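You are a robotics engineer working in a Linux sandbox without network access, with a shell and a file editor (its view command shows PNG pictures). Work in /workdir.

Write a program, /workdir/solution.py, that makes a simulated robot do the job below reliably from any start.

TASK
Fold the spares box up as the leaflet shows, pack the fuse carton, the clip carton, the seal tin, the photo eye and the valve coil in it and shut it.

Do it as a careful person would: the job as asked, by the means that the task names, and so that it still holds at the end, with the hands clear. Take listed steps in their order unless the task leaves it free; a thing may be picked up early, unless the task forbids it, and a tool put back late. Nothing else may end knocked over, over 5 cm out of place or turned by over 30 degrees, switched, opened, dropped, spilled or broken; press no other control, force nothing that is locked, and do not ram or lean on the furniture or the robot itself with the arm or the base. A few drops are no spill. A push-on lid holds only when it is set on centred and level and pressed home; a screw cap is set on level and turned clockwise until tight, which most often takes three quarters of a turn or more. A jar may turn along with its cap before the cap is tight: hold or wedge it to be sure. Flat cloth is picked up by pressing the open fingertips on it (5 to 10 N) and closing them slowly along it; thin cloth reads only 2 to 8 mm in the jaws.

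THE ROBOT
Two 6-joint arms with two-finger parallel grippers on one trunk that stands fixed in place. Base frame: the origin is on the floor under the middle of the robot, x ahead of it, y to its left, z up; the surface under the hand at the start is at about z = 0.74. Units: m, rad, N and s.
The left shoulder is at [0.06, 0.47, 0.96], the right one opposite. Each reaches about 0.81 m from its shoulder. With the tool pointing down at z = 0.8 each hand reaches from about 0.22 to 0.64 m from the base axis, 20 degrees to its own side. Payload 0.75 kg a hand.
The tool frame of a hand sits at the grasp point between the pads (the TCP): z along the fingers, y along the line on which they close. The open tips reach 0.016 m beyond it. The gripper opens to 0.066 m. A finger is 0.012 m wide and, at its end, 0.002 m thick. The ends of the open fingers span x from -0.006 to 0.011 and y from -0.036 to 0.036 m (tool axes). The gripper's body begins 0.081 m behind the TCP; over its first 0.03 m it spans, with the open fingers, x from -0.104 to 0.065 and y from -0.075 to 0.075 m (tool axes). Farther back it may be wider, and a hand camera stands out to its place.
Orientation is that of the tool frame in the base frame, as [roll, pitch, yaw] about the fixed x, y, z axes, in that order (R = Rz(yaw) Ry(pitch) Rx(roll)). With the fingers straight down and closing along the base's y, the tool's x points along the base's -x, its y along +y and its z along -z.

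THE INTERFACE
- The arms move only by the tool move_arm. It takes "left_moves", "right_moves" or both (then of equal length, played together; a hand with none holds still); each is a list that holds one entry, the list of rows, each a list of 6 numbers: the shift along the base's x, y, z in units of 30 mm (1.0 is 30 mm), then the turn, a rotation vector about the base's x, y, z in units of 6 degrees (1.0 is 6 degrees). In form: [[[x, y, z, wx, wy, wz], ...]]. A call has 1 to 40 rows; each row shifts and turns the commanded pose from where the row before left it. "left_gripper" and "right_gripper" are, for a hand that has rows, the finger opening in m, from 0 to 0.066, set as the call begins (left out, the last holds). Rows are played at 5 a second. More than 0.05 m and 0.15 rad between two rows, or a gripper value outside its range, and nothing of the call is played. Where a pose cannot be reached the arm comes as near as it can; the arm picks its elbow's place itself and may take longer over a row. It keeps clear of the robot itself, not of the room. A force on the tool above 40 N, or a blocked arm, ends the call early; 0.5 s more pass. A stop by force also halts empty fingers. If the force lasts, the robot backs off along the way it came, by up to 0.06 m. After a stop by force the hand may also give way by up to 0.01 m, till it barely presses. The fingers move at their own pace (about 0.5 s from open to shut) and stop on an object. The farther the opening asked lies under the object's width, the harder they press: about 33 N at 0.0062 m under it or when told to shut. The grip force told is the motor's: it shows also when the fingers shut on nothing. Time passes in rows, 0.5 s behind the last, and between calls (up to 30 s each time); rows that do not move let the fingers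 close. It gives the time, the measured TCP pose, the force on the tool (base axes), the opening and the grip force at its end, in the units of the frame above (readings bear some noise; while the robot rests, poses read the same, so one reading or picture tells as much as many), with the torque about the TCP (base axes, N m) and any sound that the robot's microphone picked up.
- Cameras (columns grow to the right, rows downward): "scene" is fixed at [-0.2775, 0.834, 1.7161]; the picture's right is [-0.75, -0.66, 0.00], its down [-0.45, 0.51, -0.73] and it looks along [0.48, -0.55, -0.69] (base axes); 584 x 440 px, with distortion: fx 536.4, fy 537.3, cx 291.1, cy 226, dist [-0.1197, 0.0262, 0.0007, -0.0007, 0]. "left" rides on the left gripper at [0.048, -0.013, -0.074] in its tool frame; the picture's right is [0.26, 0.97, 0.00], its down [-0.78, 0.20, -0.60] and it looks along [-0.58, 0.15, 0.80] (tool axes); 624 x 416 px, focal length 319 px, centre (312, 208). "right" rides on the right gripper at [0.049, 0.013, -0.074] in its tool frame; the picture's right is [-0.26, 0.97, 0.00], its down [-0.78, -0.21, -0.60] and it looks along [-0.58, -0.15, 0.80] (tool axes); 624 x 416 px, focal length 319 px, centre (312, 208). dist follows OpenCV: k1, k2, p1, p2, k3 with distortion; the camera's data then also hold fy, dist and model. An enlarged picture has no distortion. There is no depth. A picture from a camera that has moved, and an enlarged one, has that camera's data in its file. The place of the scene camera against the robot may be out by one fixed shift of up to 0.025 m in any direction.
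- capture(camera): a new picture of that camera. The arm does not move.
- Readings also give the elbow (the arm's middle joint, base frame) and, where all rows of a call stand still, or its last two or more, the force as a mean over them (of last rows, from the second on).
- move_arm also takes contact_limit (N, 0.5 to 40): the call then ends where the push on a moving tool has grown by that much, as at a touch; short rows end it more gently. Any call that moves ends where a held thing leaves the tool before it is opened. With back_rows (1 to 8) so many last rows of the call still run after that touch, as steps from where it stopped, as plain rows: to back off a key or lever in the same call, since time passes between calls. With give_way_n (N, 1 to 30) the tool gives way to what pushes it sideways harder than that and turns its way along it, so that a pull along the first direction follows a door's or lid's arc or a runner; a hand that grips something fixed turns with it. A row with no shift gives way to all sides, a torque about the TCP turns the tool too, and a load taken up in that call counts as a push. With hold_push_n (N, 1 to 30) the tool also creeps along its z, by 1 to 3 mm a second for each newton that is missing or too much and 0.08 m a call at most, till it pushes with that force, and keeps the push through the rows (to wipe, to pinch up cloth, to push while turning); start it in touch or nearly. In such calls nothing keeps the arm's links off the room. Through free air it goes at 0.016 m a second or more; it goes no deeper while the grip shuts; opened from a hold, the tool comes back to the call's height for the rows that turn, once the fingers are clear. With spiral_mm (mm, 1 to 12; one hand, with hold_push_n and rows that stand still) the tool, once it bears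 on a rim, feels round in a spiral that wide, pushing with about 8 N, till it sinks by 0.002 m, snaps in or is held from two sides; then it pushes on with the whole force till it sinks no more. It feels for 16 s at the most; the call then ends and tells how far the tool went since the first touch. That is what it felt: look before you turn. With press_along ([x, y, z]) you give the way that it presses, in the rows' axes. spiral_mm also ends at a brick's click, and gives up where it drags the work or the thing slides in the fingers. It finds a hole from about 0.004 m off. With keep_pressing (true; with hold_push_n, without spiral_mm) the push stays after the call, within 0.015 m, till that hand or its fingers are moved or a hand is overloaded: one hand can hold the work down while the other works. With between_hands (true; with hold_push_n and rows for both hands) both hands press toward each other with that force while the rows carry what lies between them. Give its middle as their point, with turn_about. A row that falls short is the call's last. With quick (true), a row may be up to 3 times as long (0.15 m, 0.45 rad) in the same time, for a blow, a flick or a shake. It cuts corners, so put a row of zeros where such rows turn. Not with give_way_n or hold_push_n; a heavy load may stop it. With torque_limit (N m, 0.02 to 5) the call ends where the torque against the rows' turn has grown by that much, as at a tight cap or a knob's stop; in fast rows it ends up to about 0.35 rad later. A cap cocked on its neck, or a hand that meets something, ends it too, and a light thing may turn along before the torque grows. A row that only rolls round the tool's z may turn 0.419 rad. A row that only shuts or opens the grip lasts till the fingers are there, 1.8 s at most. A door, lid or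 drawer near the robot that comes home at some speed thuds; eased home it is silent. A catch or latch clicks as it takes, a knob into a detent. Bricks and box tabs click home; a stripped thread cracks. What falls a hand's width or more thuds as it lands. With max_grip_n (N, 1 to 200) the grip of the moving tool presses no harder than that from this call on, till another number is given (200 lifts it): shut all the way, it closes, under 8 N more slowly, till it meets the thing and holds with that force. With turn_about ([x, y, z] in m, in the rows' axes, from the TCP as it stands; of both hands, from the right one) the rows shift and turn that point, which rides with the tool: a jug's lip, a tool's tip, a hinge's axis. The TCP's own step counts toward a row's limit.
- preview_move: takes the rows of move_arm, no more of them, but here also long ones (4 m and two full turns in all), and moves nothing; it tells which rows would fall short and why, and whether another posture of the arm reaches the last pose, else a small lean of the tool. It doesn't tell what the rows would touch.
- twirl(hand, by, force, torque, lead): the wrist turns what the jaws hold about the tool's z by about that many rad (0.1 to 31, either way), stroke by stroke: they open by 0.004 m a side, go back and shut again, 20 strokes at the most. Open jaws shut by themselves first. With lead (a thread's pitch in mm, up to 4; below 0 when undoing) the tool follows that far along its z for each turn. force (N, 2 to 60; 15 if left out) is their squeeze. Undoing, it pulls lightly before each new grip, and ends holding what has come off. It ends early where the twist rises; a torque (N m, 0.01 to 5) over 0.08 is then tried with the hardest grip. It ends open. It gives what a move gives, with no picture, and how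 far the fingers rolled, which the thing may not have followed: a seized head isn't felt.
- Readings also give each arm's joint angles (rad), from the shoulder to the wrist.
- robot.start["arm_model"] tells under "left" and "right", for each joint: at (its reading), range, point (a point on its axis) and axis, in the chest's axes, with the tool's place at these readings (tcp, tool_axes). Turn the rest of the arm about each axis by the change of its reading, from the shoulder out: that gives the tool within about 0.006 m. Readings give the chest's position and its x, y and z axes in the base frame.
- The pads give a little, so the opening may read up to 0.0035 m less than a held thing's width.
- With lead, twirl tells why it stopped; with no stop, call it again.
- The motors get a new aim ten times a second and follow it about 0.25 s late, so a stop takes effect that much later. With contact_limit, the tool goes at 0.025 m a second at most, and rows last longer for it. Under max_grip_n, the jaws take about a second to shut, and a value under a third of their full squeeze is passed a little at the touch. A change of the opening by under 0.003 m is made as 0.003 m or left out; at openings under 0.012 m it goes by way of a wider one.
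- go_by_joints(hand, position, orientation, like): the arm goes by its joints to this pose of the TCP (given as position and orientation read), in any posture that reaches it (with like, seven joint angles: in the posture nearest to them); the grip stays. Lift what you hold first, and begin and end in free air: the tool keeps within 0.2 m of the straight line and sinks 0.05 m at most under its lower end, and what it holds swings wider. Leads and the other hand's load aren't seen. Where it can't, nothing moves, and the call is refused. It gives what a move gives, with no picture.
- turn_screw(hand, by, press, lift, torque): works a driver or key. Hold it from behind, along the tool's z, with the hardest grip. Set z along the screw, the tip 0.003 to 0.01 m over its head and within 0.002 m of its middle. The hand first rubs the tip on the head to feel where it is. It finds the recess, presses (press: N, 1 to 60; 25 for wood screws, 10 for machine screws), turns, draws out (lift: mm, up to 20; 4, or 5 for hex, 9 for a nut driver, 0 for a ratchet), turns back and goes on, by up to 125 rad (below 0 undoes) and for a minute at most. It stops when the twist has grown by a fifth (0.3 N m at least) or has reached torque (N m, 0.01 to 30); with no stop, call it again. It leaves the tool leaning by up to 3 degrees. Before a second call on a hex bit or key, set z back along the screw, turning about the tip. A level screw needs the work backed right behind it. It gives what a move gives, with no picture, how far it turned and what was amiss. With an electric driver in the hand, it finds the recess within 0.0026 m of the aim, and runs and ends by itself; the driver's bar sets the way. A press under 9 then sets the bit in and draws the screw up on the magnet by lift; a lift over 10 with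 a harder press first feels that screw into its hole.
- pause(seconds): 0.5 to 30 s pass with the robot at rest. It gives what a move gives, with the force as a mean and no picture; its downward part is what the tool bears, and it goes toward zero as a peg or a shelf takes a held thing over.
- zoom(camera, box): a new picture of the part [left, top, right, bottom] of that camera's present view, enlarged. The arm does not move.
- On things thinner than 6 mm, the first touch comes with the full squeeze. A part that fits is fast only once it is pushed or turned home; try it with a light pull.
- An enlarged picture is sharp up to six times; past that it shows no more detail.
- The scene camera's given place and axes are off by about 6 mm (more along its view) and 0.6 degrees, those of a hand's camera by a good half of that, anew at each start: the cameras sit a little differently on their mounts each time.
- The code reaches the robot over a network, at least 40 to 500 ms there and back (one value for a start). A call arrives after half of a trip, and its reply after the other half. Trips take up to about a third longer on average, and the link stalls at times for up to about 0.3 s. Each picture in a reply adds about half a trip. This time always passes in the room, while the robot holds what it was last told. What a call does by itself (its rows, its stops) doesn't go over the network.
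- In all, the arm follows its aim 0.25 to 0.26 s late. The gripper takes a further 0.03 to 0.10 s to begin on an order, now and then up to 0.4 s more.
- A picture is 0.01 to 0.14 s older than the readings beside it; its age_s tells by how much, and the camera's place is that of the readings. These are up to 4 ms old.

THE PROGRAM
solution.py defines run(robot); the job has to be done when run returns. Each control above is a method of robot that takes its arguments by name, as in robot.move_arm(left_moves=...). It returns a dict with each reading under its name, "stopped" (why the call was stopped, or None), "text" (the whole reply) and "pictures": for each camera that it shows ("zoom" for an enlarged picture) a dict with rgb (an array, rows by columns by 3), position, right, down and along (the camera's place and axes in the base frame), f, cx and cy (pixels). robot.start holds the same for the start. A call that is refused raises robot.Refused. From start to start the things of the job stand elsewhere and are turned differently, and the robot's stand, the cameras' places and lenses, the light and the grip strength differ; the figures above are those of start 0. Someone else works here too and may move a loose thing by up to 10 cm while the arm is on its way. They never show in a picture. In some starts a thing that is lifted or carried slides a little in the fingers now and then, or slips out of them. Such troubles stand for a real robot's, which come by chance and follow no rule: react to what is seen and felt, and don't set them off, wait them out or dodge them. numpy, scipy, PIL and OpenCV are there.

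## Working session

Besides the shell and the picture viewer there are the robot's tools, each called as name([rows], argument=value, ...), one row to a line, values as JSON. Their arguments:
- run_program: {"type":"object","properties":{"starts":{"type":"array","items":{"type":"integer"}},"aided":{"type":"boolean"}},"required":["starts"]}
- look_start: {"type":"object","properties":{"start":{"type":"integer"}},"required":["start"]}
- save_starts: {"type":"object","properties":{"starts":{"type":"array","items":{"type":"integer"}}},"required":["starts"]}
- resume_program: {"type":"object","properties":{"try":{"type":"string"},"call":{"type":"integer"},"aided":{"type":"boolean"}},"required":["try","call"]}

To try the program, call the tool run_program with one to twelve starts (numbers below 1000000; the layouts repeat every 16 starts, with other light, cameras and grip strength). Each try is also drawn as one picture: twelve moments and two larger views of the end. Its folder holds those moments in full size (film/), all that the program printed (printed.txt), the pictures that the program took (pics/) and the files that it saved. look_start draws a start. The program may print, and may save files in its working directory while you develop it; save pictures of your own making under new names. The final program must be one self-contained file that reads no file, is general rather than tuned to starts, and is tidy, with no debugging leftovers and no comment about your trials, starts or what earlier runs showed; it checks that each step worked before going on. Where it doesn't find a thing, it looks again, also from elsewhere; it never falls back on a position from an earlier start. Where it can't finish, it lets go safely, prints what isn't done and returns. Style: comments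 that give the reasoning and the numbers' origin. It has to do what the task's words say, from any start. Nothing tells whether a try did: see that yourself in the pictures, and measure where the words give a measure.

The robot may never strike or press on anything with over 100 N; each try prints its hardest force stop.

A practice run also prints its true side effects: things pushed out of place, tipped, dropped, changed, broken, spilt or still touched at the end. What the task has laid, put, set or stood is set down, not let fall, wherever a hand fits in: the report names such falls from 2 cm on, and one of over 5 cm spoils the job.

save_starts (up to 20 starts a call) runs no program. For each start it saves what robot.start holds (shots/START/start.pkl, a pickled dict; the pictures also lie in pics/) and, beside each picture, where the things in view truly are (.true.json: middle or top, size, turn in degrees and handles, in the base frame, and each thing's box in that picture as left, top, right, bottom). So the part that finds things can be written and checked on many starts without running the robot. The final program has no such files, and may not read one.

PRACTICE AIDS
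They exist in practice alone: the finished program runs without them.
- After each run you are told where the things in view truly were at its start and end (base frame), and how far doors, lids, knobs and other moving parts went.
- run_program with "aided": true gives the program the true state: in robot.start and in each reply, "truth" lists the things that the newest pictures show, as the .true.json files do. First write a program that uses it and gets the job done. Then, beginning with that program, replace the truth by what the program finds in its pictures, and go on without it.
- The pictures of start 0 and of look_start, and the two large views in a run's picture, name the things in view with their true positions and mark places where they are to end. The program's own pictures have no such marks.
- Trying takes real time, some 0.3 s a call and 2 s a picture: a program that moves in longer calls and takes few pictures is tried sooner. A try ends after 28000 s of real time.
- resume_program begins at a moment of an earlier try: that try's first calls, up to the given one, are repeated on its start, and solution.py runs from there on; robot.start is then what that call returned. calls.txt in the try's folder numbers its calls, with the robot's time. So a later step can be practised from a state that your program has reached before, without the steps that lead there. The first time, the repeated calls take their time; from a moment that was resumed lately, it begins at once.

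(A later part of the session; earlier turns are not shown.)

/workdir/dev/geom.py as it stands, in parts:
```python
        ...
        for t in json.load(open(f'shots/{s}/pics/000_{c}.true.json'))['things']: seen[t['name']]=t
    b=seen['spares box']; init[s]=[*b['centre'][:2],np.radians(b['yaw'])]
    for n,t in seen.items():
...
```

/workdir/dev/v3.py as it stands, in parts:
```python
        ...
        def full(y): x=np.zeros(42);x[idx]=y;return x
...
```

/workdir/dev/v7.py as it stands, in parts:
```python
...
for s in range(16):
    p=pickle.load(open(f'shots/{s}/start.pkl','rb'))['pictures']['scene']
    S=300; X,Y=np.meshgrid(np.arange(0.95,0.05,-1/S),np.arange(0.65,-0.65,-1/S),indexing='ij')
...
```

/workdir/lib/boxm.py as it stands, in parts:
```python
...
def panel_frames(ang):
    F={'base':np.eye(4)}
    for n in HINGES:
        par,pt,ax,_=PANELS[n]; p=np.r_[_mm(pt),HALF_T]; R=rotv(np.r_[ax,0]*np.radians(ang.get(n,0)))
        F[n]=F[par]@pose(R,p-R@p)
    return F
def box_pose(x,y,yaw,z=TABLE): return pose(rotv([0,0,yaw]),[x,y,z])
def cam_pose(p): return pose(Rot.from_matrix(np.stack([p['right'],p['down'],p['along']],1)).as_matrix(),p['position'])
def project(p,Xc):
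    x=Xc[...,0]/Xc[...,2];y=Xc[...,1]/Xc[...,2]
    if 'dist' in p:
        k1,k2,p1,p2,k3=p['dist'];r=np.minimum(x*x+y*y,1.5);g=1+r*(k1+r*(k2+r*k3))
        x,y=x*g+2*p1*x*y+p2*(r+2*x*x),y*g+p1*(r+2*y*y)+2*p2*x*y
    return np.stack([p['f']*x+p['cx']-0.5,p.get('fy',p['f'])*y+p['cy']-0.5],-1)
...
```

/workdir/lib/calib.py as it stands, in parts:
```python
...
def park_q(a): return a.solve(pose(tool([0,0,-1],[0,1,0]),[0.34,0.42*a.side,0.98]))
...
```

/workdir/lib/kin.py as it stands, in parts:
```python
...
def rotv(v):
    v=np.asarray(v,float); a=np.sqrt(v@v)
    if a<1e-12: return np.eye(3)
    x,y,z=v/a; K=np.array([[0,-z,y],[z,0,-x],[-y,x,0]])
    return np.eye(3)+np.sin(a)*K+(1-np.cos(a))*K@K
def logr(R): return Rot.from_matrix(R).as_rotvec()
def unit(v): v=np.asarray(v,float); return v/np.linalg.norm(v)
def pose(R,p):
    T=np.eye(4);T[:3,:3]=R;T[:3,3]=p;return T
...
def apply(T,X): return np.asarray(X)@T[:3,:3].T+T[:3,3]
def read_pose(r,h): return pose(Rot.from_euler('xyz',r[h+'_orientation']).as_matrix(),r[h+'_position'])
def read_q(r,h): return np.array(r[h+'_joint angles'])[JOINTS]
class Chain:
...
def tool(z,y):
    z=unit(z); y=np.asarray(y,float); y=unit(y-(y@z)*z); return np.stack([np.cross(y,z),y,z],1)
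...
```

```bash
cd /workdir
cat > lib/arm.py <<'E'
from lib.boxm import *
def step(v): return pose(rotv(v[3:]),v[:3])
def between(A,B,t): return pose(rotv(t*logr(B[:3,:3]@A[:3,:3].T))@A[:3,:3],A[:3,3]+t*(B[:3,3]-A[:3,3]))
class Fail(Exception): pass
BAND=np.array([0.0028,0.0125,0.0075,0.004,0.0055,0.003])
STIFF=np.array([62,285,240,90,125,10.])
TIP=np.array([0.003,0,0.016])
class Arm:
    load=np.zeros(6); touch=TIP
    def __init__(s,start,name):
        s.name=name; s.side=1 if name=='left' else -1
        s.chain=Chain(start,name); s.q=read_q(start,name); s.aim=s.q.copy()
        s.cmd=pose(tool([0,0,-1],[0,1,0]),start[name+'_position']); s.qc=s.chain.ik(s.cmd,s.q)[0]
        s.bias=s.qc-s.q; s.way=np.zeros(6); s.band=BAND.copy()
        s.cal=np.zeros(18); s.width=start[name+'_gripper_width']
        s.mount=inv(read_pose(start,name))@cam_pose(start['pictures'][name])
    def fk(s,q=None,cal=None):
        cal=s.cal if cal is None else cal
        return s.stand(cal)@s.chain.fk((s.q if q is None else q)+cal[:6])
    def stand(s,cal):
        c=s.chain.pt[1]; R=rotv(cal[9:12]); return pose(R,c-R@c+cal[6:9])
    def cam(s,q=None,cal=None):
        cal=s.cal if cal is None else cal
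        return s.fk(q,cal)@s.mount@step(cal[12:])
    def ik(s,T,seed=None):
        q,ok=s.chain.ik(inv(s.stand(s.cal))@T,(s.aim if seed is None else seed)+s.cal[:6])
        return q-s.cal[:6] if ok else None
    def strain(s,q,f):
        T,J=s.chain.jac(q); r=T[:3,:3]@s.touch
        return J.T@np.r_[f,np.cross(r,f)]/STIFF
    def solve(s,T):
        """closed-form style seed: elbow up, wrist bent down"""
        c=s.chain; w=T[:3,3]-0.2*T[:3,2]; d=w-c.pt[1]; r=np.linalg.norm(d)
        if r>0.6: return None
        q=np.array([-s.side*np.arctan2(d[1],d[0]),0.4,1.4,0,1.0,0]); 
        F=s.fk(q); q[5]=np.clip(-s.side*np.arctan2(F[:3,1]@T[:3,0]*-1+F[:3,0]@T[:3,1]*1,F[:3,0]@T[:3,0]+F[:3,1]@T[:3,1])*-1,-2.9,2.9)
        best=None
        for q6 in (q[5],-q[5],0):
            q[5]=q6; a=s.ik(T,q)
            if a is not None and abs(a[3])<1.6: return a
            best=a if best is None else best
        return best
class Rig:
    def __init__(s,robot):
        s.robot=robot; s.L=Arm(robot.start,'left'); s.R=Arm(robot.start,'right'); s.arms=[s.L,s.R]; s.last=robot.start
    def play(s,paths,grip=None,learn=True,takeup=True,push=None,**kw):
        """paths: {arm: list of joint readings to pass, one per row}; push: {arm: force or list of forces at the tip}"""
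        n=max(len(p) for p in paths.values()); rows={}; q0={}
        for a,path in paths.items():
            path=list(path)+[path[-1]]*(n-len(path)); q0[a]=a.q.copy(); out=[]
            F=np.atleast_2d((push or {}).get(a,np.zeros(3))); load=a.load; free=a.qc-load
            at=a.aim.copy() if load.any() else a.q.copy()
            for k,q in enumerate(path):
                far=np.abs(q-at)>0.0011; way=np.where(far,np.sign(q-at),a.way)
                if k==0 and takeup: out.append(np.where(far,at+a.bias+way*a.band,free)+load)
                a.way=way; at=np.where(far,q,at); f=F[min(k,len(F)-1)]
                load=a.strain(q,f) if f.any() else np.zeros(6)
                free=np.where(far,q+a.bias+way*a.band,free); out.append(free+load)
            a.load=load; a.qc=free+load; a.aim=np.array(path[-1]); rows[a]=[]
            for qc in out:
                T=a.chain.fk(qc)
                m=int(max(np.linalg.norm(T[:3,3]-a.cmd[:3,3])/0.048,np.linalg.norm(logr(T[:3,:3]@a.cmd[:3,:3].T))/0.145))+1
                rows[a].append((row(a.cmd,T),m)); a.cmd=T
        flat={a:[] for a in rows}
        for k in range(len(next(iter(rows.values())))):
            m=max(rows[a][k][1] for a in rows)
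            for a in rows: flat[a]+=[[float(x/m) for x in rows[a][k][0]]]*m
        n=len(next(iter(flat.values())))
        for k in range(0,n,40):
            args={a.name+'_moves':[flat[a][k:k+40]] for a in flat}
            for a,w in (grip or {}).items(): args[a.name+'_gripper']=float(w)
            r=s.note(s.robot.move_arm(**args,**kw))
            if r['stopped']:
                print('STOPPED',r['stopped'])
                for a in paths: s.resync(a)
                return r
        for a in paths:
            if learn and not a.load.any():
                lag=a.qc-a.q; moved=(a.q-q0[a])*a.way>0.001
                a.bias=np.where(moved,a.bias+0.7*(lag-a.way*a.band-a.bias),np.clip(a.bias,lag-a.band,lag+a.band))
        return r
    def resync(s,a):
        a.qc=a.q.copy(); a.cmd=a.chain.fk(a.qc); a.aim=a.q.copy(); a.way[:]=0; a.load=np.zeros(6)
    def note(s,r):
        s.last=r
        for a in s.arms:
            if a.name+'_joint angles' in r: a.q=read_q(r,a.name); a.width=r[a.name+'_gripper_width']
        return r
    def swing(s,goals,grip=None,pace=0.09):
        n=max(int(np.abs(q-a.aim).max()/pace)+1 for a,q in goals.items())
        t=np.arange(1,n+2)/(n+1); t=t+0.5*(t*t*(3-2*t)-t)
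        return s.play({a:[a.aim+(q-a.aim)*u for u in t] for a,q in goals.items()},grip,takeup=False)
    def track(s,a,poses,q=None):
        q=a.aim if q is None else q; out=[]
        for T in poses:
            q=a.ik(T,q)
            if q is None: raise Fail('%s arm cannot reach %s'%(a.name,T[:3,3].round(3)))
            out.append(q)
        return out
    def line(s,a,T,pace=0.015,turn=0.1):
        A=a.fk(a.aim); n=int(max(np.linalg.norm(T[:3,3]-A[:3,3])/pace,np.linalg.norm(logr(T[:3,:3]@A[:3,:3].T))/turn))+1
        return s.track(a,[between(A,T,(k+1)/n) for k in range(n)])
    def go(s,goals,pace=0.015,grip=None,tol=None,learn=True,**kw):
        r=s.play({a:s.line(a,T,pace) for a,T in goals.items()},grip,learn,**kw)
        if tol: r=s.settle(list(goals),tol) or r
        return r
    def miss(s,a): return a.fk()[:3,3]-a.fk(a.aim)[:3,3]
    def settle(s,arms,tol=0.0015,tries=3):
        r=None
        for _ in range(tries):
            off=[a for a in arms if np.linalg.norm(s.miss(a))>tol]
            if not off: break
            r=s.play({a:[a.aim] for a in off},takeup=False)
        return r
    def pause(s,t): return s.note(s.robot.pause(seconds=t))
    def picture(s,a):
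        r=s.robot.capture(camera=a.name); p=dict(r['pictures'][a.name]); p['q']=a.q.copy(); p['arm']=a; s.truth=r.get('truth'); return p
E
cat > lib/coll.py <<'E'
from lib.arm import *
def block(lo,hi): return [(-np.eye(3)[k],-lo[k]) for k in range(3)]+[(np.eye(3)[k],hi[k]) for k in range(3)]
def finger(sg,w):
    P=block([-28,-99,-78],[28,99,16])
    for n,p in (([0,-1,-0.105],[0,w/2,16]),([0,1,0.51],[0,w/2+1.5,16]),([0,1,0],[0,w/2+26,0]),([1,0,0.33],[8,0,16]),([-1,0,0.42],[-2,0,16])):
        n=unit(n); P.append((n*[1,sg,1],n@p))
    return P
BODY={'rail':block([-30,-75,-111],[30,75,-76]),'cam':block([30,-32,-105],[65,32,-66]),'block':block([-110,-28,-140],[-30,28,-90]),'motor':block([-35,-38,-225],[35,38,-100])}
def hand_gaps(T,w,X):
    """clearance (mm) of points X from each part of a hand at T with opening w (m)"""
    P=apply(inv(T),X)*1000; out={}
    for k,planes in {**BODY,'f+':finger(1,w*1000),'f-':finger(-1,w*1000)}.items():
        out[k]=(P@np.array([n for n,_ in planes]).T-np.array([d for _,d in planes])).max(1)
    return out
def hand_points(T,w):
    P=[]
    for k,b in BODY.items():
        g=[np.linspace(-b[i][1],b[i+3][1],4) for i in range(3)]; P+=list(np.stack(np.meshgrid(*g),-1).reshape(-1,3))
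    for sg in (1,-1):
        for z in np.linspace(16,-75,8):
            d=16-z
            P+=[[x,sg*(w*500+y),z] for x in (max(-28,-2-.42*d),min(28,8+.33*d)) for y in (.105*d,min(26,1.5+.51*d))]
    return apply(T,np.array(P)/1000)
def _fill(o,step=6):
    o=np.array(o,float); P=[a+(b-a)*t for a,b in zip(o,np.roll(o,-1,0)) for t in np.arange(0,1,step/2/np.linalg.norm(b-a))]
    lo,hi=o.min(0),o.max(0)
    P+=[(x,y) for x in np.arange(lo[0],hi[0],step) for y in np.arange(lo[1],hi[1],step) if cv2.pointPolygonTest(o.astype(np.float32),(x,y),False)>0]
    return np.c_[np.array(P),np.full(len(P),1.5)]/1000
FILL={n:_fill(v[3]) for n,v in PANELS.items()}
def box_gaps(T,w,B,ang):
    F=panel_frames(ang); out={}
    for n,X in FILL.items():
        g=hand_gaps(T,w,apply(B@F[n],X)); k=min(g,key=lambda k:g[k].min()); out[n]=(round(g[k].min()-1.5,1),k)
    return out
E
cat > lib/job.py <<'E'
from lib.calib import *
from lib.coll import *
UP=np.array([0,0,1.]); OPEN=0.066
def V(*v): return np.array(v,float)
def sind(a): return np.sin(np.radians(a))
def cosd(a): return np.cos(np.radians(a))
def lifted(T,h): return pose(T[:3,:3],T[:3,3]+[0,0,h])
def backed(T,d): return pose(T[:3,:3],T[:3,3]-d*T[:3,2])
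class Job:
    def __init__(s,rig,b):
        s.rig=rig; s.b=np.array(b); s.ang={n:0.0 for n in HINGES}; s.m=1 if np.cos(b[2])>0 else -1
        s.lidarm,s.frontarm=(rig.L,rig.R)[::s.m]; s.holding={}
    @property
    def B(s): return box_pose(*s.b)
    def lr(s,n,u): return n+('L' if u*s.m<0 else 'R')
    def vec(s,v): return s.B[:3,:3]@(np.array(v,float)*[s.m,1,1])
    def pt(s,p): return s.B[:3,3]+s.vec(p)/1000
    def local(s,P): return apply(inv(s.B),P)*[s.m,1,1]*1000
    def hand(s,tip,z,c,w=0.0,cam=None):
        """tool pose with one fingertip at tip (mm); the other finger lies w along c"""
        c=unit(s.vec(c)); z=s.vec(z); z=unit(z-(z@c)*c); x=np.cross(c,z)
        sg=1 if x@(s.vec(cam) if cam is not None else -z*[1,1,0])>0 else -1
        R=np.stack([sg*x,sg*c,z],1); corner=TIP+[0.005*np.clip(-R[2,0]*8,-1,1),0,0]
        return pose(R,s.pt(tip)+c*w/2-R@corner)
    def tips(s,a):
        T=a.fk(); return [s.local(apply(T,TIP+[0.005*np.clip(-T[2,0]*8,-1,1),sg*a.width/2,0])).round(1) for sg in (1,-1)]
    def travel(s,a,T,w=None,high=0.87):
        """to T by way of a height that clears the box"""
        rig=s.rig; A=a.fk(a.aim); q1=a.solve(T)
        if q1 is None: raise Fail('%s arm cannot reach %s'%(a.name,T[:3,3].round(3)))
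        up=rig.line(a,lifted(A,max(0,high-A[2,3])),0.03) if A[2,3]<high else [a.aim]
        n=int(max(0,high-T[2,3])/0.025)+1
        down=rig.track(a,[lifted(T,max(0,high-T[2,3])*k/n) for k in range(n+1)],q1)[::-1]
        k=int(np.abs(down[0]-up[-1]).max()/0.12)+1
        path=up+[up[-1]+(down[0]-up[-1])*(i+1)/k for i in range(k)]
        if w is not None and abs(w-a.width)>0.003:
            rig.play({a:up},takeup=False); path=path[len(up):]
        s.holding.pop(a,None)
        return rig.play({a:path+down[1:]},None if w is None else {a:w},takeup=False)
    def park(s,a): s.travel(a,a.fk(park_q(a)))
    def hold(s,a,p,z,force=18,c=None):
        c=np.cross(z,UP) if c is None else c
        T=lambda h:s.hand([*p,h],z,c)
        s.travel(a,T(12),0.0); s.rig.settle([a],0.003); a.touch=TIP
        r=s.rig.play({a:s.rig.line(a,T(3),0.005)+[a.ik(T(3))]},push={a:[[0,0,0],[0,0,-force/2],[0,0,-force]]}); s.holding[a]=T(3); s.rep('hold',a)
    def pinch(s,a,edge,out,along,lean=25,w=OPEN,gap=5,turn=36,z0=0):
        """lift the flat panel whose free edge passes through edge"""
        rig=s.rig; o=V(*out,0); d=V(*along,0); e=V(*edge,0)
        def T(phi,inner,w):
            c=-o*cosd(phi)-UP*sind(phi); z=(o*sind(phi)-UP*cosd(phi))*cosd(lean)-d*sind(lean)
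            return s.hand(inner,z,-c,w,cam=d)
        flat=-np.degrees(0.003/w)-0.3; P=e+o*(gap-w*1000)+UP*3
        s.travel(a,T(flat,P+UP*8,w),w); rig.settle([a],0.001)
        F={a:[0,0,-18]}; a.touch=TIP
        rig.play({a:rig.line(a,T(flat,P,w),0.004)+[a.ik(T(flat,P,w))]},push={a:[[0,0,0],[0,0,-6],[0,0,-12],[0,0,-18]]}); s.rep('down',a)
        rig.play({a:rig.line(a,T(flat,P+o*gap/2,w-gap/1000))*3},{a:w-0.022},push=F,max_grip_n=10); s.rep('grip',a)
        g=a.width; P=P+o*gap/2; a.touch=apply(inv(a.fk(a.aim)),s.pt(P))
        rig.play({a:rig.track(a,[T(p,P,g-0.004*p/40) for p in np.linspace(4,turn,5)])},push=F); s.rep('turn',a)
        caught=a.width>w-0.019
        n=5; rig.play({a:rig.track(a,[T(p,P+UP*h,g) for p,h in zip(np.linspace(turn-7,flat-4,n),np.linspace(1,7,n))])},learn=False); s.rep('back',a)
        rig.play({a:[a.ik(T(flat-4,P+UP*9,w))]},{a:w},max_grip_n=200,learn=False); s.rep('open',a)
        return caught
    def sweep(s,a,hinge,out,along,length,start,end,lean=25,tilt=10,force=4,wait=6):
        """fold a panel that stands a little off the table over to the angle end"""
        rig=s.rig; o=V(*out,0); d=V(*along,0); h=V(*hinge,1.5)
        def T(th,off=0):
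            r=o*cosd(th)+UP*sind(th); n=UP*cosd(th)-o*sind(th); e=h+r*length-1.5*n
            down=-o*sind(tilt+6)-UP*cosd(tilt+6)
            tip=e+12*(down if th<90-tilt-6 else -r); tip[2]=max(tip[2],2.5)
            z=(-o*sind(tilt)-UP*cosd(tilt))*cosd(lean)-d*sind(lean)
            return s.hand(tip+o*off,z,-o*cosd(tilt)+UP*sind(tilt),OPEN,cam=d)
        f=lambda th:s.vec(force*(UP*cosd(th)-o*sind(th))-3*o*max(0,1-th/50))
        rig.go({a:T(start,3)},tol=0.002); s.rep('under',a)
        ths=np.linspace(start,end,int((end-start)/8)+2); a.touch=apply(inv(T(90)),s.pt(h+UP*(length-12)))
        rig.play({a:rig.track(a,[T(t) for t in ths])},push={a:[f(t) for t in ths]}); s.rep('over',a)
        rig.pause(wait); s.rep('held',a)
        rig.play({a:rig.track(a,[T(t) for t in np.linspace(end,end*0.45,7)])},learn=False); s.rep('eased',a)
    def side(s,u):
        a,b=s.lidarm,s.frontarm; n=s.lr('side',u)
        s.pinch(a,(150*u,50),(u,0),(0,1),lean=20 if u<0 else 32); s.see()
        s.hold(b,(-20*u,-55),(0.3,0.45,-1))
        s.sweep(a,(96.4*u,50),(u,0),(0,1),53.6,s.ang[n],134,lean=20 if u<0 else 32,tilt=10 if u<0 else 5); s.see()
    def ear(s,u,v,to=150):
        rig=s.rig; a=s.lidarm if v>0 else s.frontarm; side=s.ang[s.lr('side',u)]; n=s.lr('bear' if v>0 else 'fear',u)
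        o=V(u,0,0); d=V(0,v,0); lean=20 if u<0 else 30
        up=o*cosd(side)+UP*sind(side); inn=UP*cosd(side)-o*sind(side); root=V(96.4*u,78.2*v,1.5)
        z=-UP*cosd(lean)-d*sind(lean)
        def T(th,off,w=OPEN,rho=42):
            r=d*cosd(th)+inn*sind(th); nn=inn*cosd(th)-d*sind(th)
            return s.hand(root+up*33+r*rho-nn*off,z,o,w,cam=d)
        off=lambda th:np.interp(th,[0,45,90,135],[12,10,3,2])
        a0=s.ang[n]
        s.travel(a,T(a0,off(a0)+10),OPEN); rig.settle([a],0.003); s.rep('ear',a)
        rig.play({a:rig.track(a,[T(t,off(t)) for t in np.arange(a0,141,10)])}); rig.settle([a],0.003,2); s.rep('round',a)
        w=(3+3+42*sind(to))/1000
        rig.play({a:rig.line(a,T(to,2,w),0.01)},{a:w}); s.rep('pinch',a)
        rig.pause(6); s.rep('held',a)
        T1=a.fk(a.aim); rig.play({a:rig.line(a,lifted(T1,0.04),0.015)},{a:0.05}); s.rep('off',a)
E
cat > lib/dev.py <<'E'
import pickle,os,json
from lib.job import *
np.set_printoptions(linewidth=200,suppress=True,legacy='1.25')
class Counter:
    """counts calls so that a checkpoint can be resumed"""
    def __init__(s,robot,n=0): s._r=robot; s.n=n; s.start=robot.start; s.Refused=robot.Refused
    def __getattr__(s,k):
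        f=getattr(s._r,k)
        def g(**kw): s.n+=1; return f(**kw)
        return g
def checkpoint(rig,name,**state):
    rb=rig.robot; rig.robot=None; last=rig.last; rig.last={k:v for k,v in last.items() if k!='pictures'}
    pickle.dump((rig,state,rb.n),open(f'{name}.ckpt','wb')); rig.robot=rb
    print('CKPT',os.path.basename(os.getcwd()),name,'call',rb.n,'t',last.get('clock'))
def restore(robot,run,name):
    rig,state,n=pickle.load(open(f'/workdir/runs/{run}/{name}.ckpt','rb')); rig.robot=Counter(robot,n); return rig,state
def tr(r): return {t['name'].replace('spares box ','').replace('spares box','base'):t for t in r.get('truth',[])}
LONG={'left side':'sideL','right side':'sideR','left front ear':'fearL','right front ear':'fearR','left back ear':'bearL','right back ear':'bearR','front wall':'front','wall top':'top','inner wall':'inner','back wall':'back','lid':'lid','left lid wing':'wingL','right lid wing':'wingR','lid flap':'flap'}
def snap(rig,cam='scene'): return rig.note(rig.robot.capture(camera=cam))
def zoom_at(rig,P,size=0.22,pic=None):
    p=pic or pickle.load(open('/workdir/shots/%s/start.pkl'%START,'rb'))['pictures']['scene']
    c=apply(inv(cam_pose(p)),P); u,v=project(p,c); h=size*p['f']/c[2]
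    return rig.robot.zoom(camera='scene',box=[int(max(0,u-h)),int(max(0,v-h*.75)),int(min(583,u+h)),int(min(439,v+h*.75))])
START=os.path.basename(os.getcwd()).split('start')[-1].split('_')[0]
class DevJob(Job):
    gauge=np.array([0.0009,0.0026,0.0]); shown={}
    def rep(s,n,a):
        r=s.rig.last; t=tr(r); now={v:round(t[k]['now']) for k,v in LONG.items() if k in t}
        if 'base' in t: now['B']=(*(np.array(t['base']['centre'])*1000).round().astype(int).tolist(),int(t['base']['yaw']),t['base']['tilt'])
        ch=' '.join('%s=%s'%(k,v) for k,v in now.items() if s.shown.get(k,0)!=v); s.shown={**s.shown,**now}
        p=s.tips(a); p=p[0] if a.width<0.003 else np.r_[p[0],p[1]]
        print(n,a.name[0],p.round().astype(int).tolist(),'w%.0f/%.0f'%(a.width*1000,r.get(a.name+'_grip_force',0)),np.round(r.get(a.name+'_force',0)).astype(int).tolist(),ch)
    def see(s,shot=False):
        if shot: snap(s.rig)
        t=tr(s.rig.last)
        for k,v in LONG.items():
            if k in t: s.ang[v]=t[k]['now']
        F=panel_frames(s.ang); A=[];Bs=[]
        for k,v in LONG.items():
            if k in t:
                par,pt,ax,o=PANELS[v]; o=np.array(o); p=np.array(pt,float); i=0 if ax[0] else 1; p[i]=(o[:,i].min()+o[:,i].max())/2
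                if v[:4]=='wing' or 'ear' in v: continue
                A.append(apply(F[par],np.r_[p,1.5]/1000)[:2]); Bs.append(t[k]['pivot'][:2])
        if len(A)>1:
            A=np.array(A);Bs=np.array(Bs); a=A-A.mean(0); b=Bs-Bs.mean(0)
            y=np.arctan2((a[:,0]*b[:,1]-a[:,1]*b[:,0]).sum(),(a*b).sum()); s.b=np.r_[Bs.mean(0)-rotv([0,0,y])[:2,:2]@A.mean(0),y]+s.gauge
    def film(s,P=(0,0,30),size=0.2): zoom_at(s.rig,s.pt(P),size); snap(s.rig) if 0 else None
    def ck(s,name): checkpoint(s.rig,name,job=s)
E
cat > solution.py <<'E'
import sys; sys.path.insert(0,'/workdir')
from lib.dev import *
def run(robot):
    rig,st=restore(robot,'007_start2','cal'); j=DevJob(rig,st['b']); snap(rig); j.see(); print(j.b,st['b'])
    j.side(-1); j.park(j.frontarm); j.side(1); j.park(j.frontarm); j.park(j.lidarm); j.see(True); j.ck('sides')
    j.hold(j.lidarm,(0,50),(0.3,-0.45,-1))
    j.ear(-1,-1); j.see(); j.ear(1,-1); j.park(j.lidarm); j.see(True);  j.ck('fears')
E
```

```text
(no output)
```

resume_program(try="007_start2", call=51, aided=true)

```text
start 2: the program ran to its end; ended at 253 s after 72 calls; force stops 1, the hardest at 56 N; side effects: none; picture: runs/018_start2/film.png
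truly, at the start (base frame, m): spares box middle [0.397, -0.009, 0.741], turned 2.0 degrees; fuse carton middle [0.383, -0.287, 0.75], turned -97.0 degrees; spares box inside top [0.397, -0.008, 0.743], turned 2.0 degrees; clip carton middle [0.562, 0.375, 0.75], turned 79.0 degrees; seal tin middle [0.538, -0.311, 0.749], turned -177.0 degrees; photo eye middle [0.584, -0.224, 0.75], turned 178.0 degrees; valve coil middle [0.451, 0.382, 0.751], turned 46.0 degrees; spares box left front ear middle [0.279, -0.122, 0.741], turned to -0.0 degrees (shut 90.0, open 0.0); spares box wall top middle [0.403, -0.147, 0.741], turned to -0.0 degrees (shut 90.0, open 0.0); spares box front wall middle [0.402, -0.117, 0.741], turned to -0.0 degrees (shut 90.0, open 0.0); spares box inner wall middle [0.404, -0.177, 0.741], turned to -0.0 degrees (shut 90.0, open 0.0); spares box left back ear middle [0.27, 0.093, 0.741], turned to 0.0 degrees (shut 90.0, open 0.0); spares box left side middle [0.274, -0.014, 0.741], turned to 0.0 degrees (shut 90.0, open 0.0); spares box back wall middle [0.393, 0.099, 0.741], turned to -0.0 degrees (shut 90.0, open 0.0); spares box left lid wing middle [0.276, 0.2, 0.741], turned to 0.0 degrees (shut 90.0, open 0.0); spares box lid middle [0.388, 0.202, 0.741], turned to 0.0 degrees (shut 90.0, open 0.0)
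truly, at the end (base frame, m): spares box middle [0.299, -0.017, 0.742], turned 2.0 degrees; fuse carton middle [0.383, -0.287, 0.75], turned -97.0 degrees; clip carton middle [0.562, 0.375, 0.75], turned 79.0 degrees; seal tin middle [0.538, -0.311, 0.749], turned -177.0 degrees; valve coil middle [0.451, 0.382, 0.751], turned 46.0 degrees; spares box right back ear middle [0.417, 0.095, 0.742], turned to 0.0 degrees (shut 90.0, open 0.0); spares box right side middle [0.422, -0.012, 0.742], turned to -0.0 degrees (shut 90.0, open 0.0); spares box right lid wing middle [0.402, 0.202, 0.742], turned to 0.0 degrees (shut 90.0, open 0.0); spares box right front ear middle [0.426, -0.119, 0.742], turned to 0.0 degrees (shut 90.0, open 0.0); spares box back wall middle [0.294, 0.091, 0.742], turned to -0.0 degrees (shut 90.0, open 0.0); spares box front wall middle [0.303, -0.125, 0.742], turned to 0.0 degrees (shut 90.0, open 0.0); spares box lid middle [0.289, 0.194, 0.742], turned to 0.0 degrees (shut 90.0, open 0.0); spares box wall top middle [0.305, -0.155, 0.742], turned to 0.0 degrees (shut 90.0, open 0.0); spares box inner wall middle [0.306, -0.185, 0.742], turned to 0.0 degrees (shut 90.0, open 0.0); spares box lid flap middle [0.285, 0.292, 0.742], turned to 0.0 degrees (shut 90.0, open 0.0); box leaflet middle [0.767, 0.127, 0.873], turned -86.0 degrees
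truly, parts that move: spares box left front ear turns from 90 (shut) to 0 (open) degrees: -0 at the start, -0 to -0 on the way, 0 at the end; spares box wall top turns from 90 (shut) to 0 (open) degrees: -0 at the start, -0 to -0 on the way, 0 at the end; spares box front wall turns from 90 (shut) to 0 (open) degrees: -0 at the start, -0 to 0.1 on the way, 0 at the end; spares box inner wall turns from 90 (shut) to 0 (open) degrees: -0 at the start, -0 to -0 on the way, 0 at the end; spares box left back ear turns from 90 (shut) to 0 (open) degrees: 0 at the start, 0 to 0.1 on the way, 0.1 at the end; spares box left side turns from 90 (shut) to 0 (open) degrees: 0 at the start, 0 to 41.8 on the way, 8 at the end; spares box back wall turns from 90 (shut) to 0 (open) degrees: -0 at the start, -0 to 1.3 on the way, -0 at the end; spares box left lid wing turns from 90 (shut) to 0 (open) degrees: 0 at the start, 0 to 0.7 on the way, 0.7 at the end
wn l [-90, 51, 4, -156, 51, 1] w66/0 [-2, 7, 29] B=(397, -9, 741, 2, 0)
grip l [-98, 50, 4, -155, 51, 1] w58/9 [-4, 6, 29] B=(392, -11, 741, 2, 0)
turn l [-98, 50, 5, -141, 51, 36] w53/7 [-8, 10, 26] sideL=42
back l [-99, 49, 10, -144, 50, 5] w45/0 [2, -5, -3] sideL=5 back=1 wingL=1 B=(398, -12, 748, 3, 4)
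open l [-90, 49, 14, -155, 49, 6] w66/0 [5, -6, -3] B=(390, -14, 746, 2, 3)
hold r [19, -55, 3] w0/26 [-2, -4, 25] sideL=2 back=0 B=(389, -14, 741, 2, 0)
under l [-84, 49, 16, -149, 48, 4] w66/0 [2, -3, 9] sideL=0
over l [2, 60, 34, -63, 60, 23] w66/0 [-3, 4, 3] sideL=8
held l [4, 59, 35, -61, 59, 23] w66/0 [-3, 3, 2] B=(389, -13, 741, 2, 0)
eased l [-58, 53, 40, -123, 54, 30] w66/0 [3, -6, -3] 
down l [154, 51, 1, 90, 51, 4] w65/0 [-5, 5, 24] B=(387, -15, 741, 2, 0)
grip l [152, 50, 2, 97, 50, 4] w55/7 [0, 0, 19] B=(393, -16, 741, 2, 0)
turn l [131, 53, 32, 93, 54, 6] w46/0 [5, -4, 7] B=(388, -13, 741, 3, 0)
back l [144, 48, 6, 99, 48, 12] w45/0 [-10, 6, 1] B=(389, -14, 742, 3, 0)
open l [162, 44, 18, 97, 44, 27] w66/0 [-10, 6, 2] 
hold r [-21, -55, 3] w0/26 [-3, -5, 19] B=(389, -14, 741, 3, 0)
under l [145, 71, 23, 84, 86, 42] w66/0 [7, -3, -1] 
over l [138, 64, 28, 77, 80, 48] w66/0 [-10, 4, 2] 
held l [138, 63, 28, 77, 80, 47] w66/0 [-7, 4, 1] 
eased l [143, 60, 32, 82, 76, 50] w66/0 [-5, 3, 1] 
CKPT 018_start2 sides call 96 t None
STOPPED stopped in row 8 (left hand): the force on the tool passed its limit at 56 N (the readings are from after the stop); the commanded pose is now the measured one
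hold l [108, 129, 4] w0/26 [2, -1, -1] B=(318, -13, 742, 7, 0)
STOPPED stopped in row 21 (right hand): the arm was blocked (arm near the robot's body); the commanded pose is now the measured one
ear r [-200, -126, 83, -134, -126, 82] w66/0 [0, 0, -4] 
round r [-196, -122, 62, -130, -123, 63] w66/0 [-1, -1, 2] 
pinch r [-176, -122, 62, -149, -122, 62] w27/0 [0, -1, 3] 
held r [-176, -122, 62, -149, -122, 62] w27/0 [0, 0, 2] 
STOPPED stopped in row 4 (right hand): the arm was blocked (arm near the robot's body); the commanded pose is now the measured one
off r [-186, -101, 94, -136, -102, 94] w50/0 [4, 5, -3] 
ear r [146, -112, 1, 210, -114, 3] w64/0 [15, 11, 18] B=(316, -14, 742, 7, 0)
round r [128, -49, 24, 194, -49, 24] w66/0 [6, 6, -4] B=(299, -17, 742, 2, 0)
pinch r [129, -43, 23, 156, -43, 23] w27/0 [9, 7, -3] 
held r [128, -42, 25, 155, -42, 25] w27/0 [6, 5, -3] 
off r [118, -43, 65, 168, -43, 64] w50/0 [0, 2, -4] 
CKPT 018_start2 fears call 123 t None
```

View /workdir/runs/018_start2/film.png

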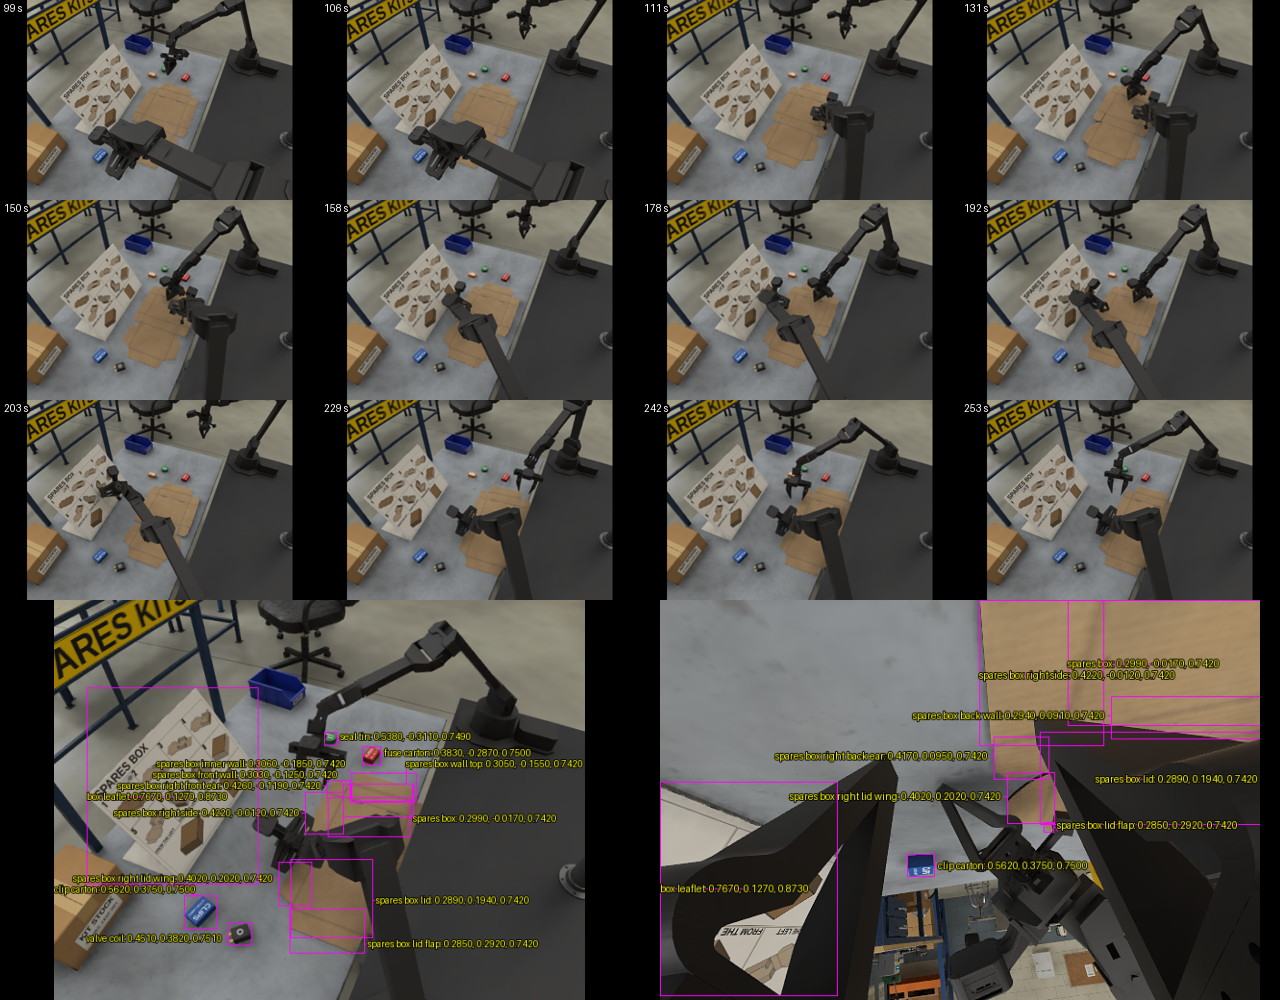

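```bash
cd /workdir; sed -n 52,125p runs/018_start2/calls.txt | cut -c1-220
```

```text
52 105.7 s capture
53 106.5 s move_arm
54 111.2 s move_arm
55 112.0 s move_arm
56 112.7 s move_arm
57 113.5 s move_arm
58 115.1 s move_arm
59 121.2 s move_arm
60 123.2 s move_arm
61 125.8 s move_arm
62 126.7 s move_arm
63 131.3 s move_arm
64 132.1 s move_arm
65 133.5 s move_arm
66 134.4 s move_arm
67 135.3 s move_arm
68 136.1 s move_arm
69 136.8 s move_arm
70 141.2 s move_arm
71 147.8 s pause
72 149.9 s move_arm
73 154.5 s move_arm
74 158.1 s move_arm
75 158.9 s move_arm
76 159.8 s move_arm
77 160.6 s move_arm
78 162.2 s move_arm
79 168.3 s move_arm
80 170.1 s move_arm
81 172.8 s move_arm
82 173.8 s move_arm
83 178.5 s move_arm
84 179.2 s move_arm
85 180.0 s move_arm
86 181.4 s move_arm
87 182.3 s move_arm
88 183.5 s move_arm
89 184.3 s move_arm
90 185.0 s move_arm
91 185.9 s move_arm
92 192.5 s pause
93 193.7 s move_arm
94 198.2 s move_arm
95 203.2 s move_arm
96 203.3 s capture
97 205.4 s move_arm
98 206.8 s move_arm
99 207.6 s move_arm
100 208.9 s move_arm
101 209.8 s move_arm
102 212.1 s move_arm
103 212.9 s move_arm
104 217.6 s move_arm
105 218.6 s move_arm
106 219.3 s move_arm
107 220.1 s move_arm
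108 221.3 s move_arm
109 227.8 s pause
110 229.2 s move_arm
111 231.0 s move_arm
112 235.2 s move_arm
113 236.3 s move_arm
114 237.2 s move_arm
115 237.9 s move_arm
116 241.7 s move_arm
117 242.5 s move_arm
118 243.2 s move_arm
119 244.6 s move_arm
120 251.2 s pause
121 252.6 s move_arm
122 253.3 s move_arm
123 253.4 s capture
```

```bash
cd /workdir
cat > solution.py <<'E'
import sys; sys.path.insert(0,'/workdir')
from lib.dev import *
def run(robot):
    rig,st=restore(robot,'007_start2','cal'); j=DevJob(rig,(0,0,0)); L,R=rig.L,rig.R
    def pv(a,T,d,n,name):
        r=robot.preview_move(**{a.name+'_moves':[[row(a.cmd,T)]+[[*(np.array(d)/0.03),0,0,0]]*n]})
        print(name,r['text'][:330].replace('\n',' '))
    for nm,y in (('closex',[1,0,0]),('closey',[0,1,0])):
        for yy in (0.05,0.25):
            pv(L,pose(tool([0,0,-1],y),[0.32,yy,0.756]),[-0.005,0,0],36,'%s y%.2f'%(nm,yy))
    pv(L,pose(tool([0,0,-1],[1,0,0]),[0.32,0.05,0.80]),[-0.005,0,0],36,'z.8')
    j.travel(R,pose(tool([0,0,-1],[1,0,0]),[0.33,-0.05,0.80]),0)
    pv(L,pose(tool([0,0,-1],[1,0,0]),[0.33,0.25,0.80]),[0,-0.01,0],30,'hands a')
    pv(L,pose(tool([0,0,-1],[-1,0,0]),[0.33,0.25,0.80]),[0,-0.01,0],30,'hands b')
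    pv(L,pose(tool([0,0,-1],[0,1,0]),[0.33,0.25,0.80]),[0,-0.01,0],30,'hands c')
    print(R.fk()[:3,0],R.aim)
E
```

```text
(no output)
```

resume_program(try="007_start2", call=51)

```text
start 2: the program ran to its end; ended at 112 s after 9 calls; force stops 0; side effects: none; picture: runs/019_start2/film.png
truly, at the start (base frame, m): spares box middle [0.397, -0.009, 0.741], turned 2.0 degrees; fuse carton middle [0.383, -0.287, 0.75], turned -97.0 degrees; spares box inside top [0.397, -0.008, 0.743], turned 2.0 degrees; clip carton middle [0.562, 0.375, 0.75], turned 79.0 degrees; seal tin middle [0.538, -0.311, 0.749], turned -177.0 degrees; photo eye middle [0.584, -0.224, 0.75], turned 178.0 degrees; valve coil middle [0.451, 0.382, 0.751], turned 46.0 degrees; spares box left front ear middle [0.279, -0.122, 0.741], turned to -0.0 degrees (shut 90.0, open 0.0); spares box wall top middle [0.403, -0.147, 0.741], turned to -0.0 degrees (shut 90.0, open 0.0); spares box front wall middle [0.402, -0.117, 0.741], turned to -0.0 degrees (shut 90.0, open 0.0); spares box inner wall middle [0.404, -0.177, 0.741], turned to -0.0 degrees (shut 90.0, open 0.0); spares box left back ear middle [0.27, 0.093, 0.741], turned to 0.0 degrees (shut 90.0, open 0.0); spares box left side middle [0.274, -0.014, 0.741], turned to 0.0 degrees (shut 90.0, open 0.0); spares box back wall middle [0.393, 0.099, 0.741], turned to -0.0 degrees (shut 90.0, open 0.0); spares box left lid wing middle [0.276, 0.2, 0.741], turned to 0.0 degrees (shut 90.0, open 0.0); spares box lid middle [0.388, 0.202, 0.741], turned to 0.0 degrees (shut 90.0, open 0.0)
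truly, at the end (base frame, m): spares box middle [0.397, -0.009, 0.741], turned 2.0 degrees; spares box inside top [0.397, -0.008, 0.743], turned 2.0 degrees; clip carton middle [0.562, 0.375, 0.75], turned 79.0 degrees; seal tin middle [0.538, -0.311, 0.749], turned -177.0 degrees; photo eye middle [0.584, -0.224, 0.75], turned 178.0 degrees; valve coil middle [0.451, 0.382, 0.751], turned 46.0 degrees; spares box left side middle [0.274, -0.014, 0.741], turned to 0.0 degrees (shut 90.0, open 0.0); spares box left front ear middle [0.279, -0.122, 0.741], turned to -0.0 degrees (shut 90.0, open 0.0); spares box front wall middle [0.402, -0.117, 0.741], turned to -0.0 degrees (shut 90.0, open 0.0); spares box wall top middle [0.403, -0.147, 0.741], turned to -0.0 degrees (shut 90.0, open 0.0); spares box inner wall middle [0.404, -0.177, 0.741], turned to -0.0 degrees (shut 90.0, open 0.0); spares box left back ear middle [0.27, 0.093, 0.741], turned to 0.0 degrees (shut 90.0, open 0.0); spares box back wall middle [0.393, 0.099, 0.741], turned to -0.0 degrees (shut 90.0, open 0.0); spares box right side middle [0.52, -0.004, 0.741], turned to 0.0 degrees (shut 90.0, open 0.0); spares box right front ear middle [0.525, -0.111, 0.741], turned to -0.0 degrees (shut 90.0, open 0.0); spares box right back ear middle [0.515, 0.103, 0.741], turned to 0.0 degrees (shut 90.0, open 0.0)
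truly, parts that move: spares box left front ear turns from 90 (shut) to 0 (open) degrees: -0 at the start, -0 to -0 on the way, -0 at the end; spares box wall top turns from 90 (shut) to 0 (open) degrees: -0 at the start, -0 to -0 on the way, -0 at the end; spares box front wall turns from 90 (shut) to 0 (open) degrees: -0 at the start, -0 to -0 on the way, -0 at the end; spares box inner wall turns from 90 (shut) to 0 (open) degrees: -0 at the start, -0 to -0 on the way, -0 at the end; spares box left back ear turns from 90 (shut) to 0 (open) degrees: 0 at the start, 0 to 0 on the way, 0 at the end; spares box left side turns from 90 (shut) to 0 (open) degrees: 0 at the start, 0 to 0 on the way, 0 at the end; spares box back wall turns from 90 (shut) to 0 (open) degrees: -0 at the start, -0 to -0 on the way, -0 at the end; spares box left lid wing turns from 90 (shut) to 0 (open) degrees: 0 at the start, 0 to 0 on the way, 0 at the end
closex y0.05 left hand would fall short: row 25, 26, 27, 28, 29, 30, 31, 32, 33, 34, 35, 36, 37 (row 25: the arm would meet the robot's body; short by 0.004 m and 0.0 rad; no clear posture reaches the last pose from here)
closex y0.25 left hand would fall short: row 25, 26, 27, 28, 29, 30, 31, 32, 33, 34, 35, 36, 37 (row 25: the arm would meet the robot's body; short by 0.004 m and 0.0 rad; no clear posture reaches the last pose from here)
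closey y0.05 left hand would fall short: row 19, 20, 21, 22, 23, 24, 25, 26, 27, 28, 29, 30, 31, 32, 33, 34, 35, 36, 37 (row 19: the arm would meet the robot's body; short by 0.004 m and 0.0 rad; no clear posture reaches the last pose from here)
closey y0.25 left hand would fall short: row 19, 20, 21, 22, 23, 24, 25, 26, 27, 28, 29, 30, 31, 32, 33, 34, 35, 36, 37 (row 19: the arm would meet the robot's body; short by 0.004 m and 0.0 rad; no clear posture reaches the last pose from here)
z.8 left hand would fall short: row 27, 28, 29, 30, 31, 32, 33, 34, 35, 36, 37 (row 27: the arm would meet the robot's body; short by 0.007 m and 0.0 rad; no clear posture reaches the last pose from here)
hands a left hand would fall short: row 17, 18, 19, 20, 21, 22, 23, 24, 25, 26, 27, 28, 29, 30, 31 (row 17: the arm would meet the other arm; short by 0.013 m and 0.0 rad; no clear posture reaches the last pose from here)
hands b left hand would fall short: row 23, 24, 25, 26, 27, 28, 29, 30, 31 (row 23: the arm would meet the other arm; short by 0.004 m and 0.0 rad; no clear posture reaches the last pose from here; it does with the tool turned by [-0.524, 0.0, 0.0] rad about the base axes)
hands c left hand would fall short: row 23, 24, 25, 26, 27, 28, 29, 30, 31 (row 23: the arm would meet the other arm; short by 0.004 m and 0.0 rad; no clear posture reaches the last pose from here; it does with the tool turned by [-0.367, 0.367, 0.0] rad about the base axes)
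[-0.01201262  0.99989661 -0.00790389] [ 1.02597773  0.690974    1.41869547 -0.04294753  0.99086997  2.59429361]
```

```bash
cd /workdir
cat > /tmp/t.py <<'E'
import sys; sys.path.insert(0,'/workdir')
from lib.dev import *
class Rb: start=pickle.load(open('/workdir/shots/2/start.pkl','rb')); Refused=Exception
rig=Rig(Rb)
def comfort(a,T):
    S=a.chain.pt[1]; d=T[:3,3]-0.2*T[:3,2]-S; r=np.linalg.norm(d); u=d/r; n=unit(UP-u*u[2])
    k=(r*r+0.3**2-0.306**2)/(2*r*0.3); f=u*min(k,1)-n*np.sqrt(max(0,1-k*k)); down=-(n*min(k,1)+u*np.sqrt(max(0,1-k*k)))
    z=T[:3,2]; return r,np.degrees(np.arccos(f@z)),np.degrees(np.arctan2(np.cross(down,f)@z,down@z))
a=rig.L
for x0,y0 in [(.37,0),(.37,.04),(.37,.08)]:
  j=Job(rig,(x0,y0,0))
  for u in (-1,1):
    for lean in (0,10,20,30):
        o=V(u,0,0); d=V(0,1,0); out=[]
        for phi,P in ((-3,(88*u,60,3)),(18,(88*u,60,3)),(34,(88*u,60,3))):
            c=-o*cosd(phi)-UP*sind(phi); z=(o*sind(phi)-UP*cosd(phi))*cosd(lean)-d*sind(lean)
            out.append(comfort(a,j.hand(P,z,-c,0.06,cam=d)))
        for tip in ((152*u,60,4),(60*u,60,32)):
            tilt=8; z=(-o*sind(tilt)-UP*cosd(tilt))*cosd(lean)-d*sind(lean)
            out.append(comfort(a,j.hand(tip,z,-o*cosd(tilt)+UP*sind(tilt),OPEN,cam=d)))
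        print(x0,y0,u,lean,' | '.join('%.3f %3.0f %4.0f'%c for c in out))
E
python /tmp/t.py
python - <<'E'
import json
for s in range(16):
    seen={}
    for c in ['scene','left','right']:
        for t in json.load(open(f'/workdir/shots/{s}/pics/000_{c}.true.json'))['things']: seen[t['name']]=t
    print(s,[(n,t['centre'],t.get('size'),t.get('yaw')) for n,t in seen.items() if not n.startswith('spares') and n not in ('fuse carton','clip carton','seal tin','photo eye','valve coil')])
E
```

```text
0.37 0 -1 0 0.451  46   -4 | 0.488  64   17 | 0.522  80   27 | 0.443  44  -11 | 0.485  52   -9
0.37 0 -1 10 0.421  33    3 | 0.461  53   26 | 0.496  71   35 | 0.413  30   -7 | 0.458  39   -2
0.37 0 -1 20 0.389  19   21 | 0.429  44   39 | 0.465  62   44 | 0.380  16    6 | 0.428  27   13
0.37 0 -1 30 0.360  13   74 | 0.400  38   59 | 0.435  56   57 | 0.351   7   84 | 0.401  19   45
0.37 0 1 0 0.603  86    2 | 0.548  53  -17 | 0.512  42  -43 | 0.618  96    5 | 0.554  74    6
0.37 0 1 10 0.581  69   10 | 0.524  40   -9 | 0.487  27  -45 | 0.596  80   13 | 0.529  63   14
0.37 0 1 20 0.557  57   21 | 0.500  27    6 | 0.462  12  -51 | 0.573  66   23 | 0.502  52   25
0.37 0 1 30 0.537  49   35 | 0.481  20   37 | 0.444   3  160 | 0.551  56   35 | 0.477  45   41
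0.37 0.04 -1 0 0.414  41   -4 | 0.455  60   17 | 0.491  76   26 | 0.406  39  -12 | 0.452  47   -9
0.37 0.04 -1 10 0.385  28    4 | 0.428  50   27 | 0.466  68   34 | 0.376  25   -7 | 0.425  35   -1
0.37 0.04 -1 20 0.354  16   29 | 0.398  42   41 | 0.436  61   45 | 0.344  11   13 | 0.396  24   17
0.37 0.04 -1 30 0.326  14   91 | 0.370  38   61 | 0.408  56   57 | 0.316  10  110 | 0.371  18   56
0.37 0.04 1 0 0.576  74    2 | 0.518  47  -18 | 0.480  36  -47 | 0.592  84    5 | 0.524  69    6
0.37 0.04 1 10 0.556  62   11 | 0.496  34   -8 | 0.456  22  -52 | 0.572  71   13 | 0.501  59   15
0.37 0.04 1 20 0.534  53   23 | 0.473  23   11 | 0.433   8  -68 | 0.550  61   24 | 0.476  50   27
0.37 0.04 1 30 0.515  47   38 | 0.456  19   48 | 0.417   8  151 | 0.530  55   37 | 0.453  44   43
0.37 0.08 -1 0 0.379  36   -4 | 0.423  56   17 | 0.461  73   25 | 0.370  34  -13 | 0.419  43   -9
0.37 0.08 -1 10 0.351  24    6 | 0.397  47   28 | 0.437  66   34 | 0.341  21   -6 | 0.394  31    1
0.37 0.08 -1 20 0.320  14   41 | 0.368  41   43 | 0.410  60   44 | 0.310   8   29 | 0.367  21   23
0.37 0.08 -1 30 0.294  16  102 | 0.342  38   63 | 0.383  56   57 | 0.283  13  121 | 0.344  19   64
0.37 0.08 1 0 0.551  67    2 | 0.490  41  -19 | 0.450  31  -53 | 0.567  76    5 | 0.497  64    6
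0.37 0.08 1 10 0.532  58   12 | 0.469  30   -7 | 0.427  18  -60 | 0.549  66   14 | 0.475  55   16
0.37 0.08 1 20 0.512  50   24 | 0.449  21   18 | 0.406   5 -105 | 0.528  59   25 | 0.451  48   28
0.37 0.08 1 30 0.495  46   40 | 0.434  20   57 | 0.392  12  145 | 0.511  54   38 | 0.430  44   45
0 []
1 []
2 []
3 []
4 []
5 []
6 []
7 []
8 []
9 []
10 []
11 []
12 []
13 []
14 []
15 []
```

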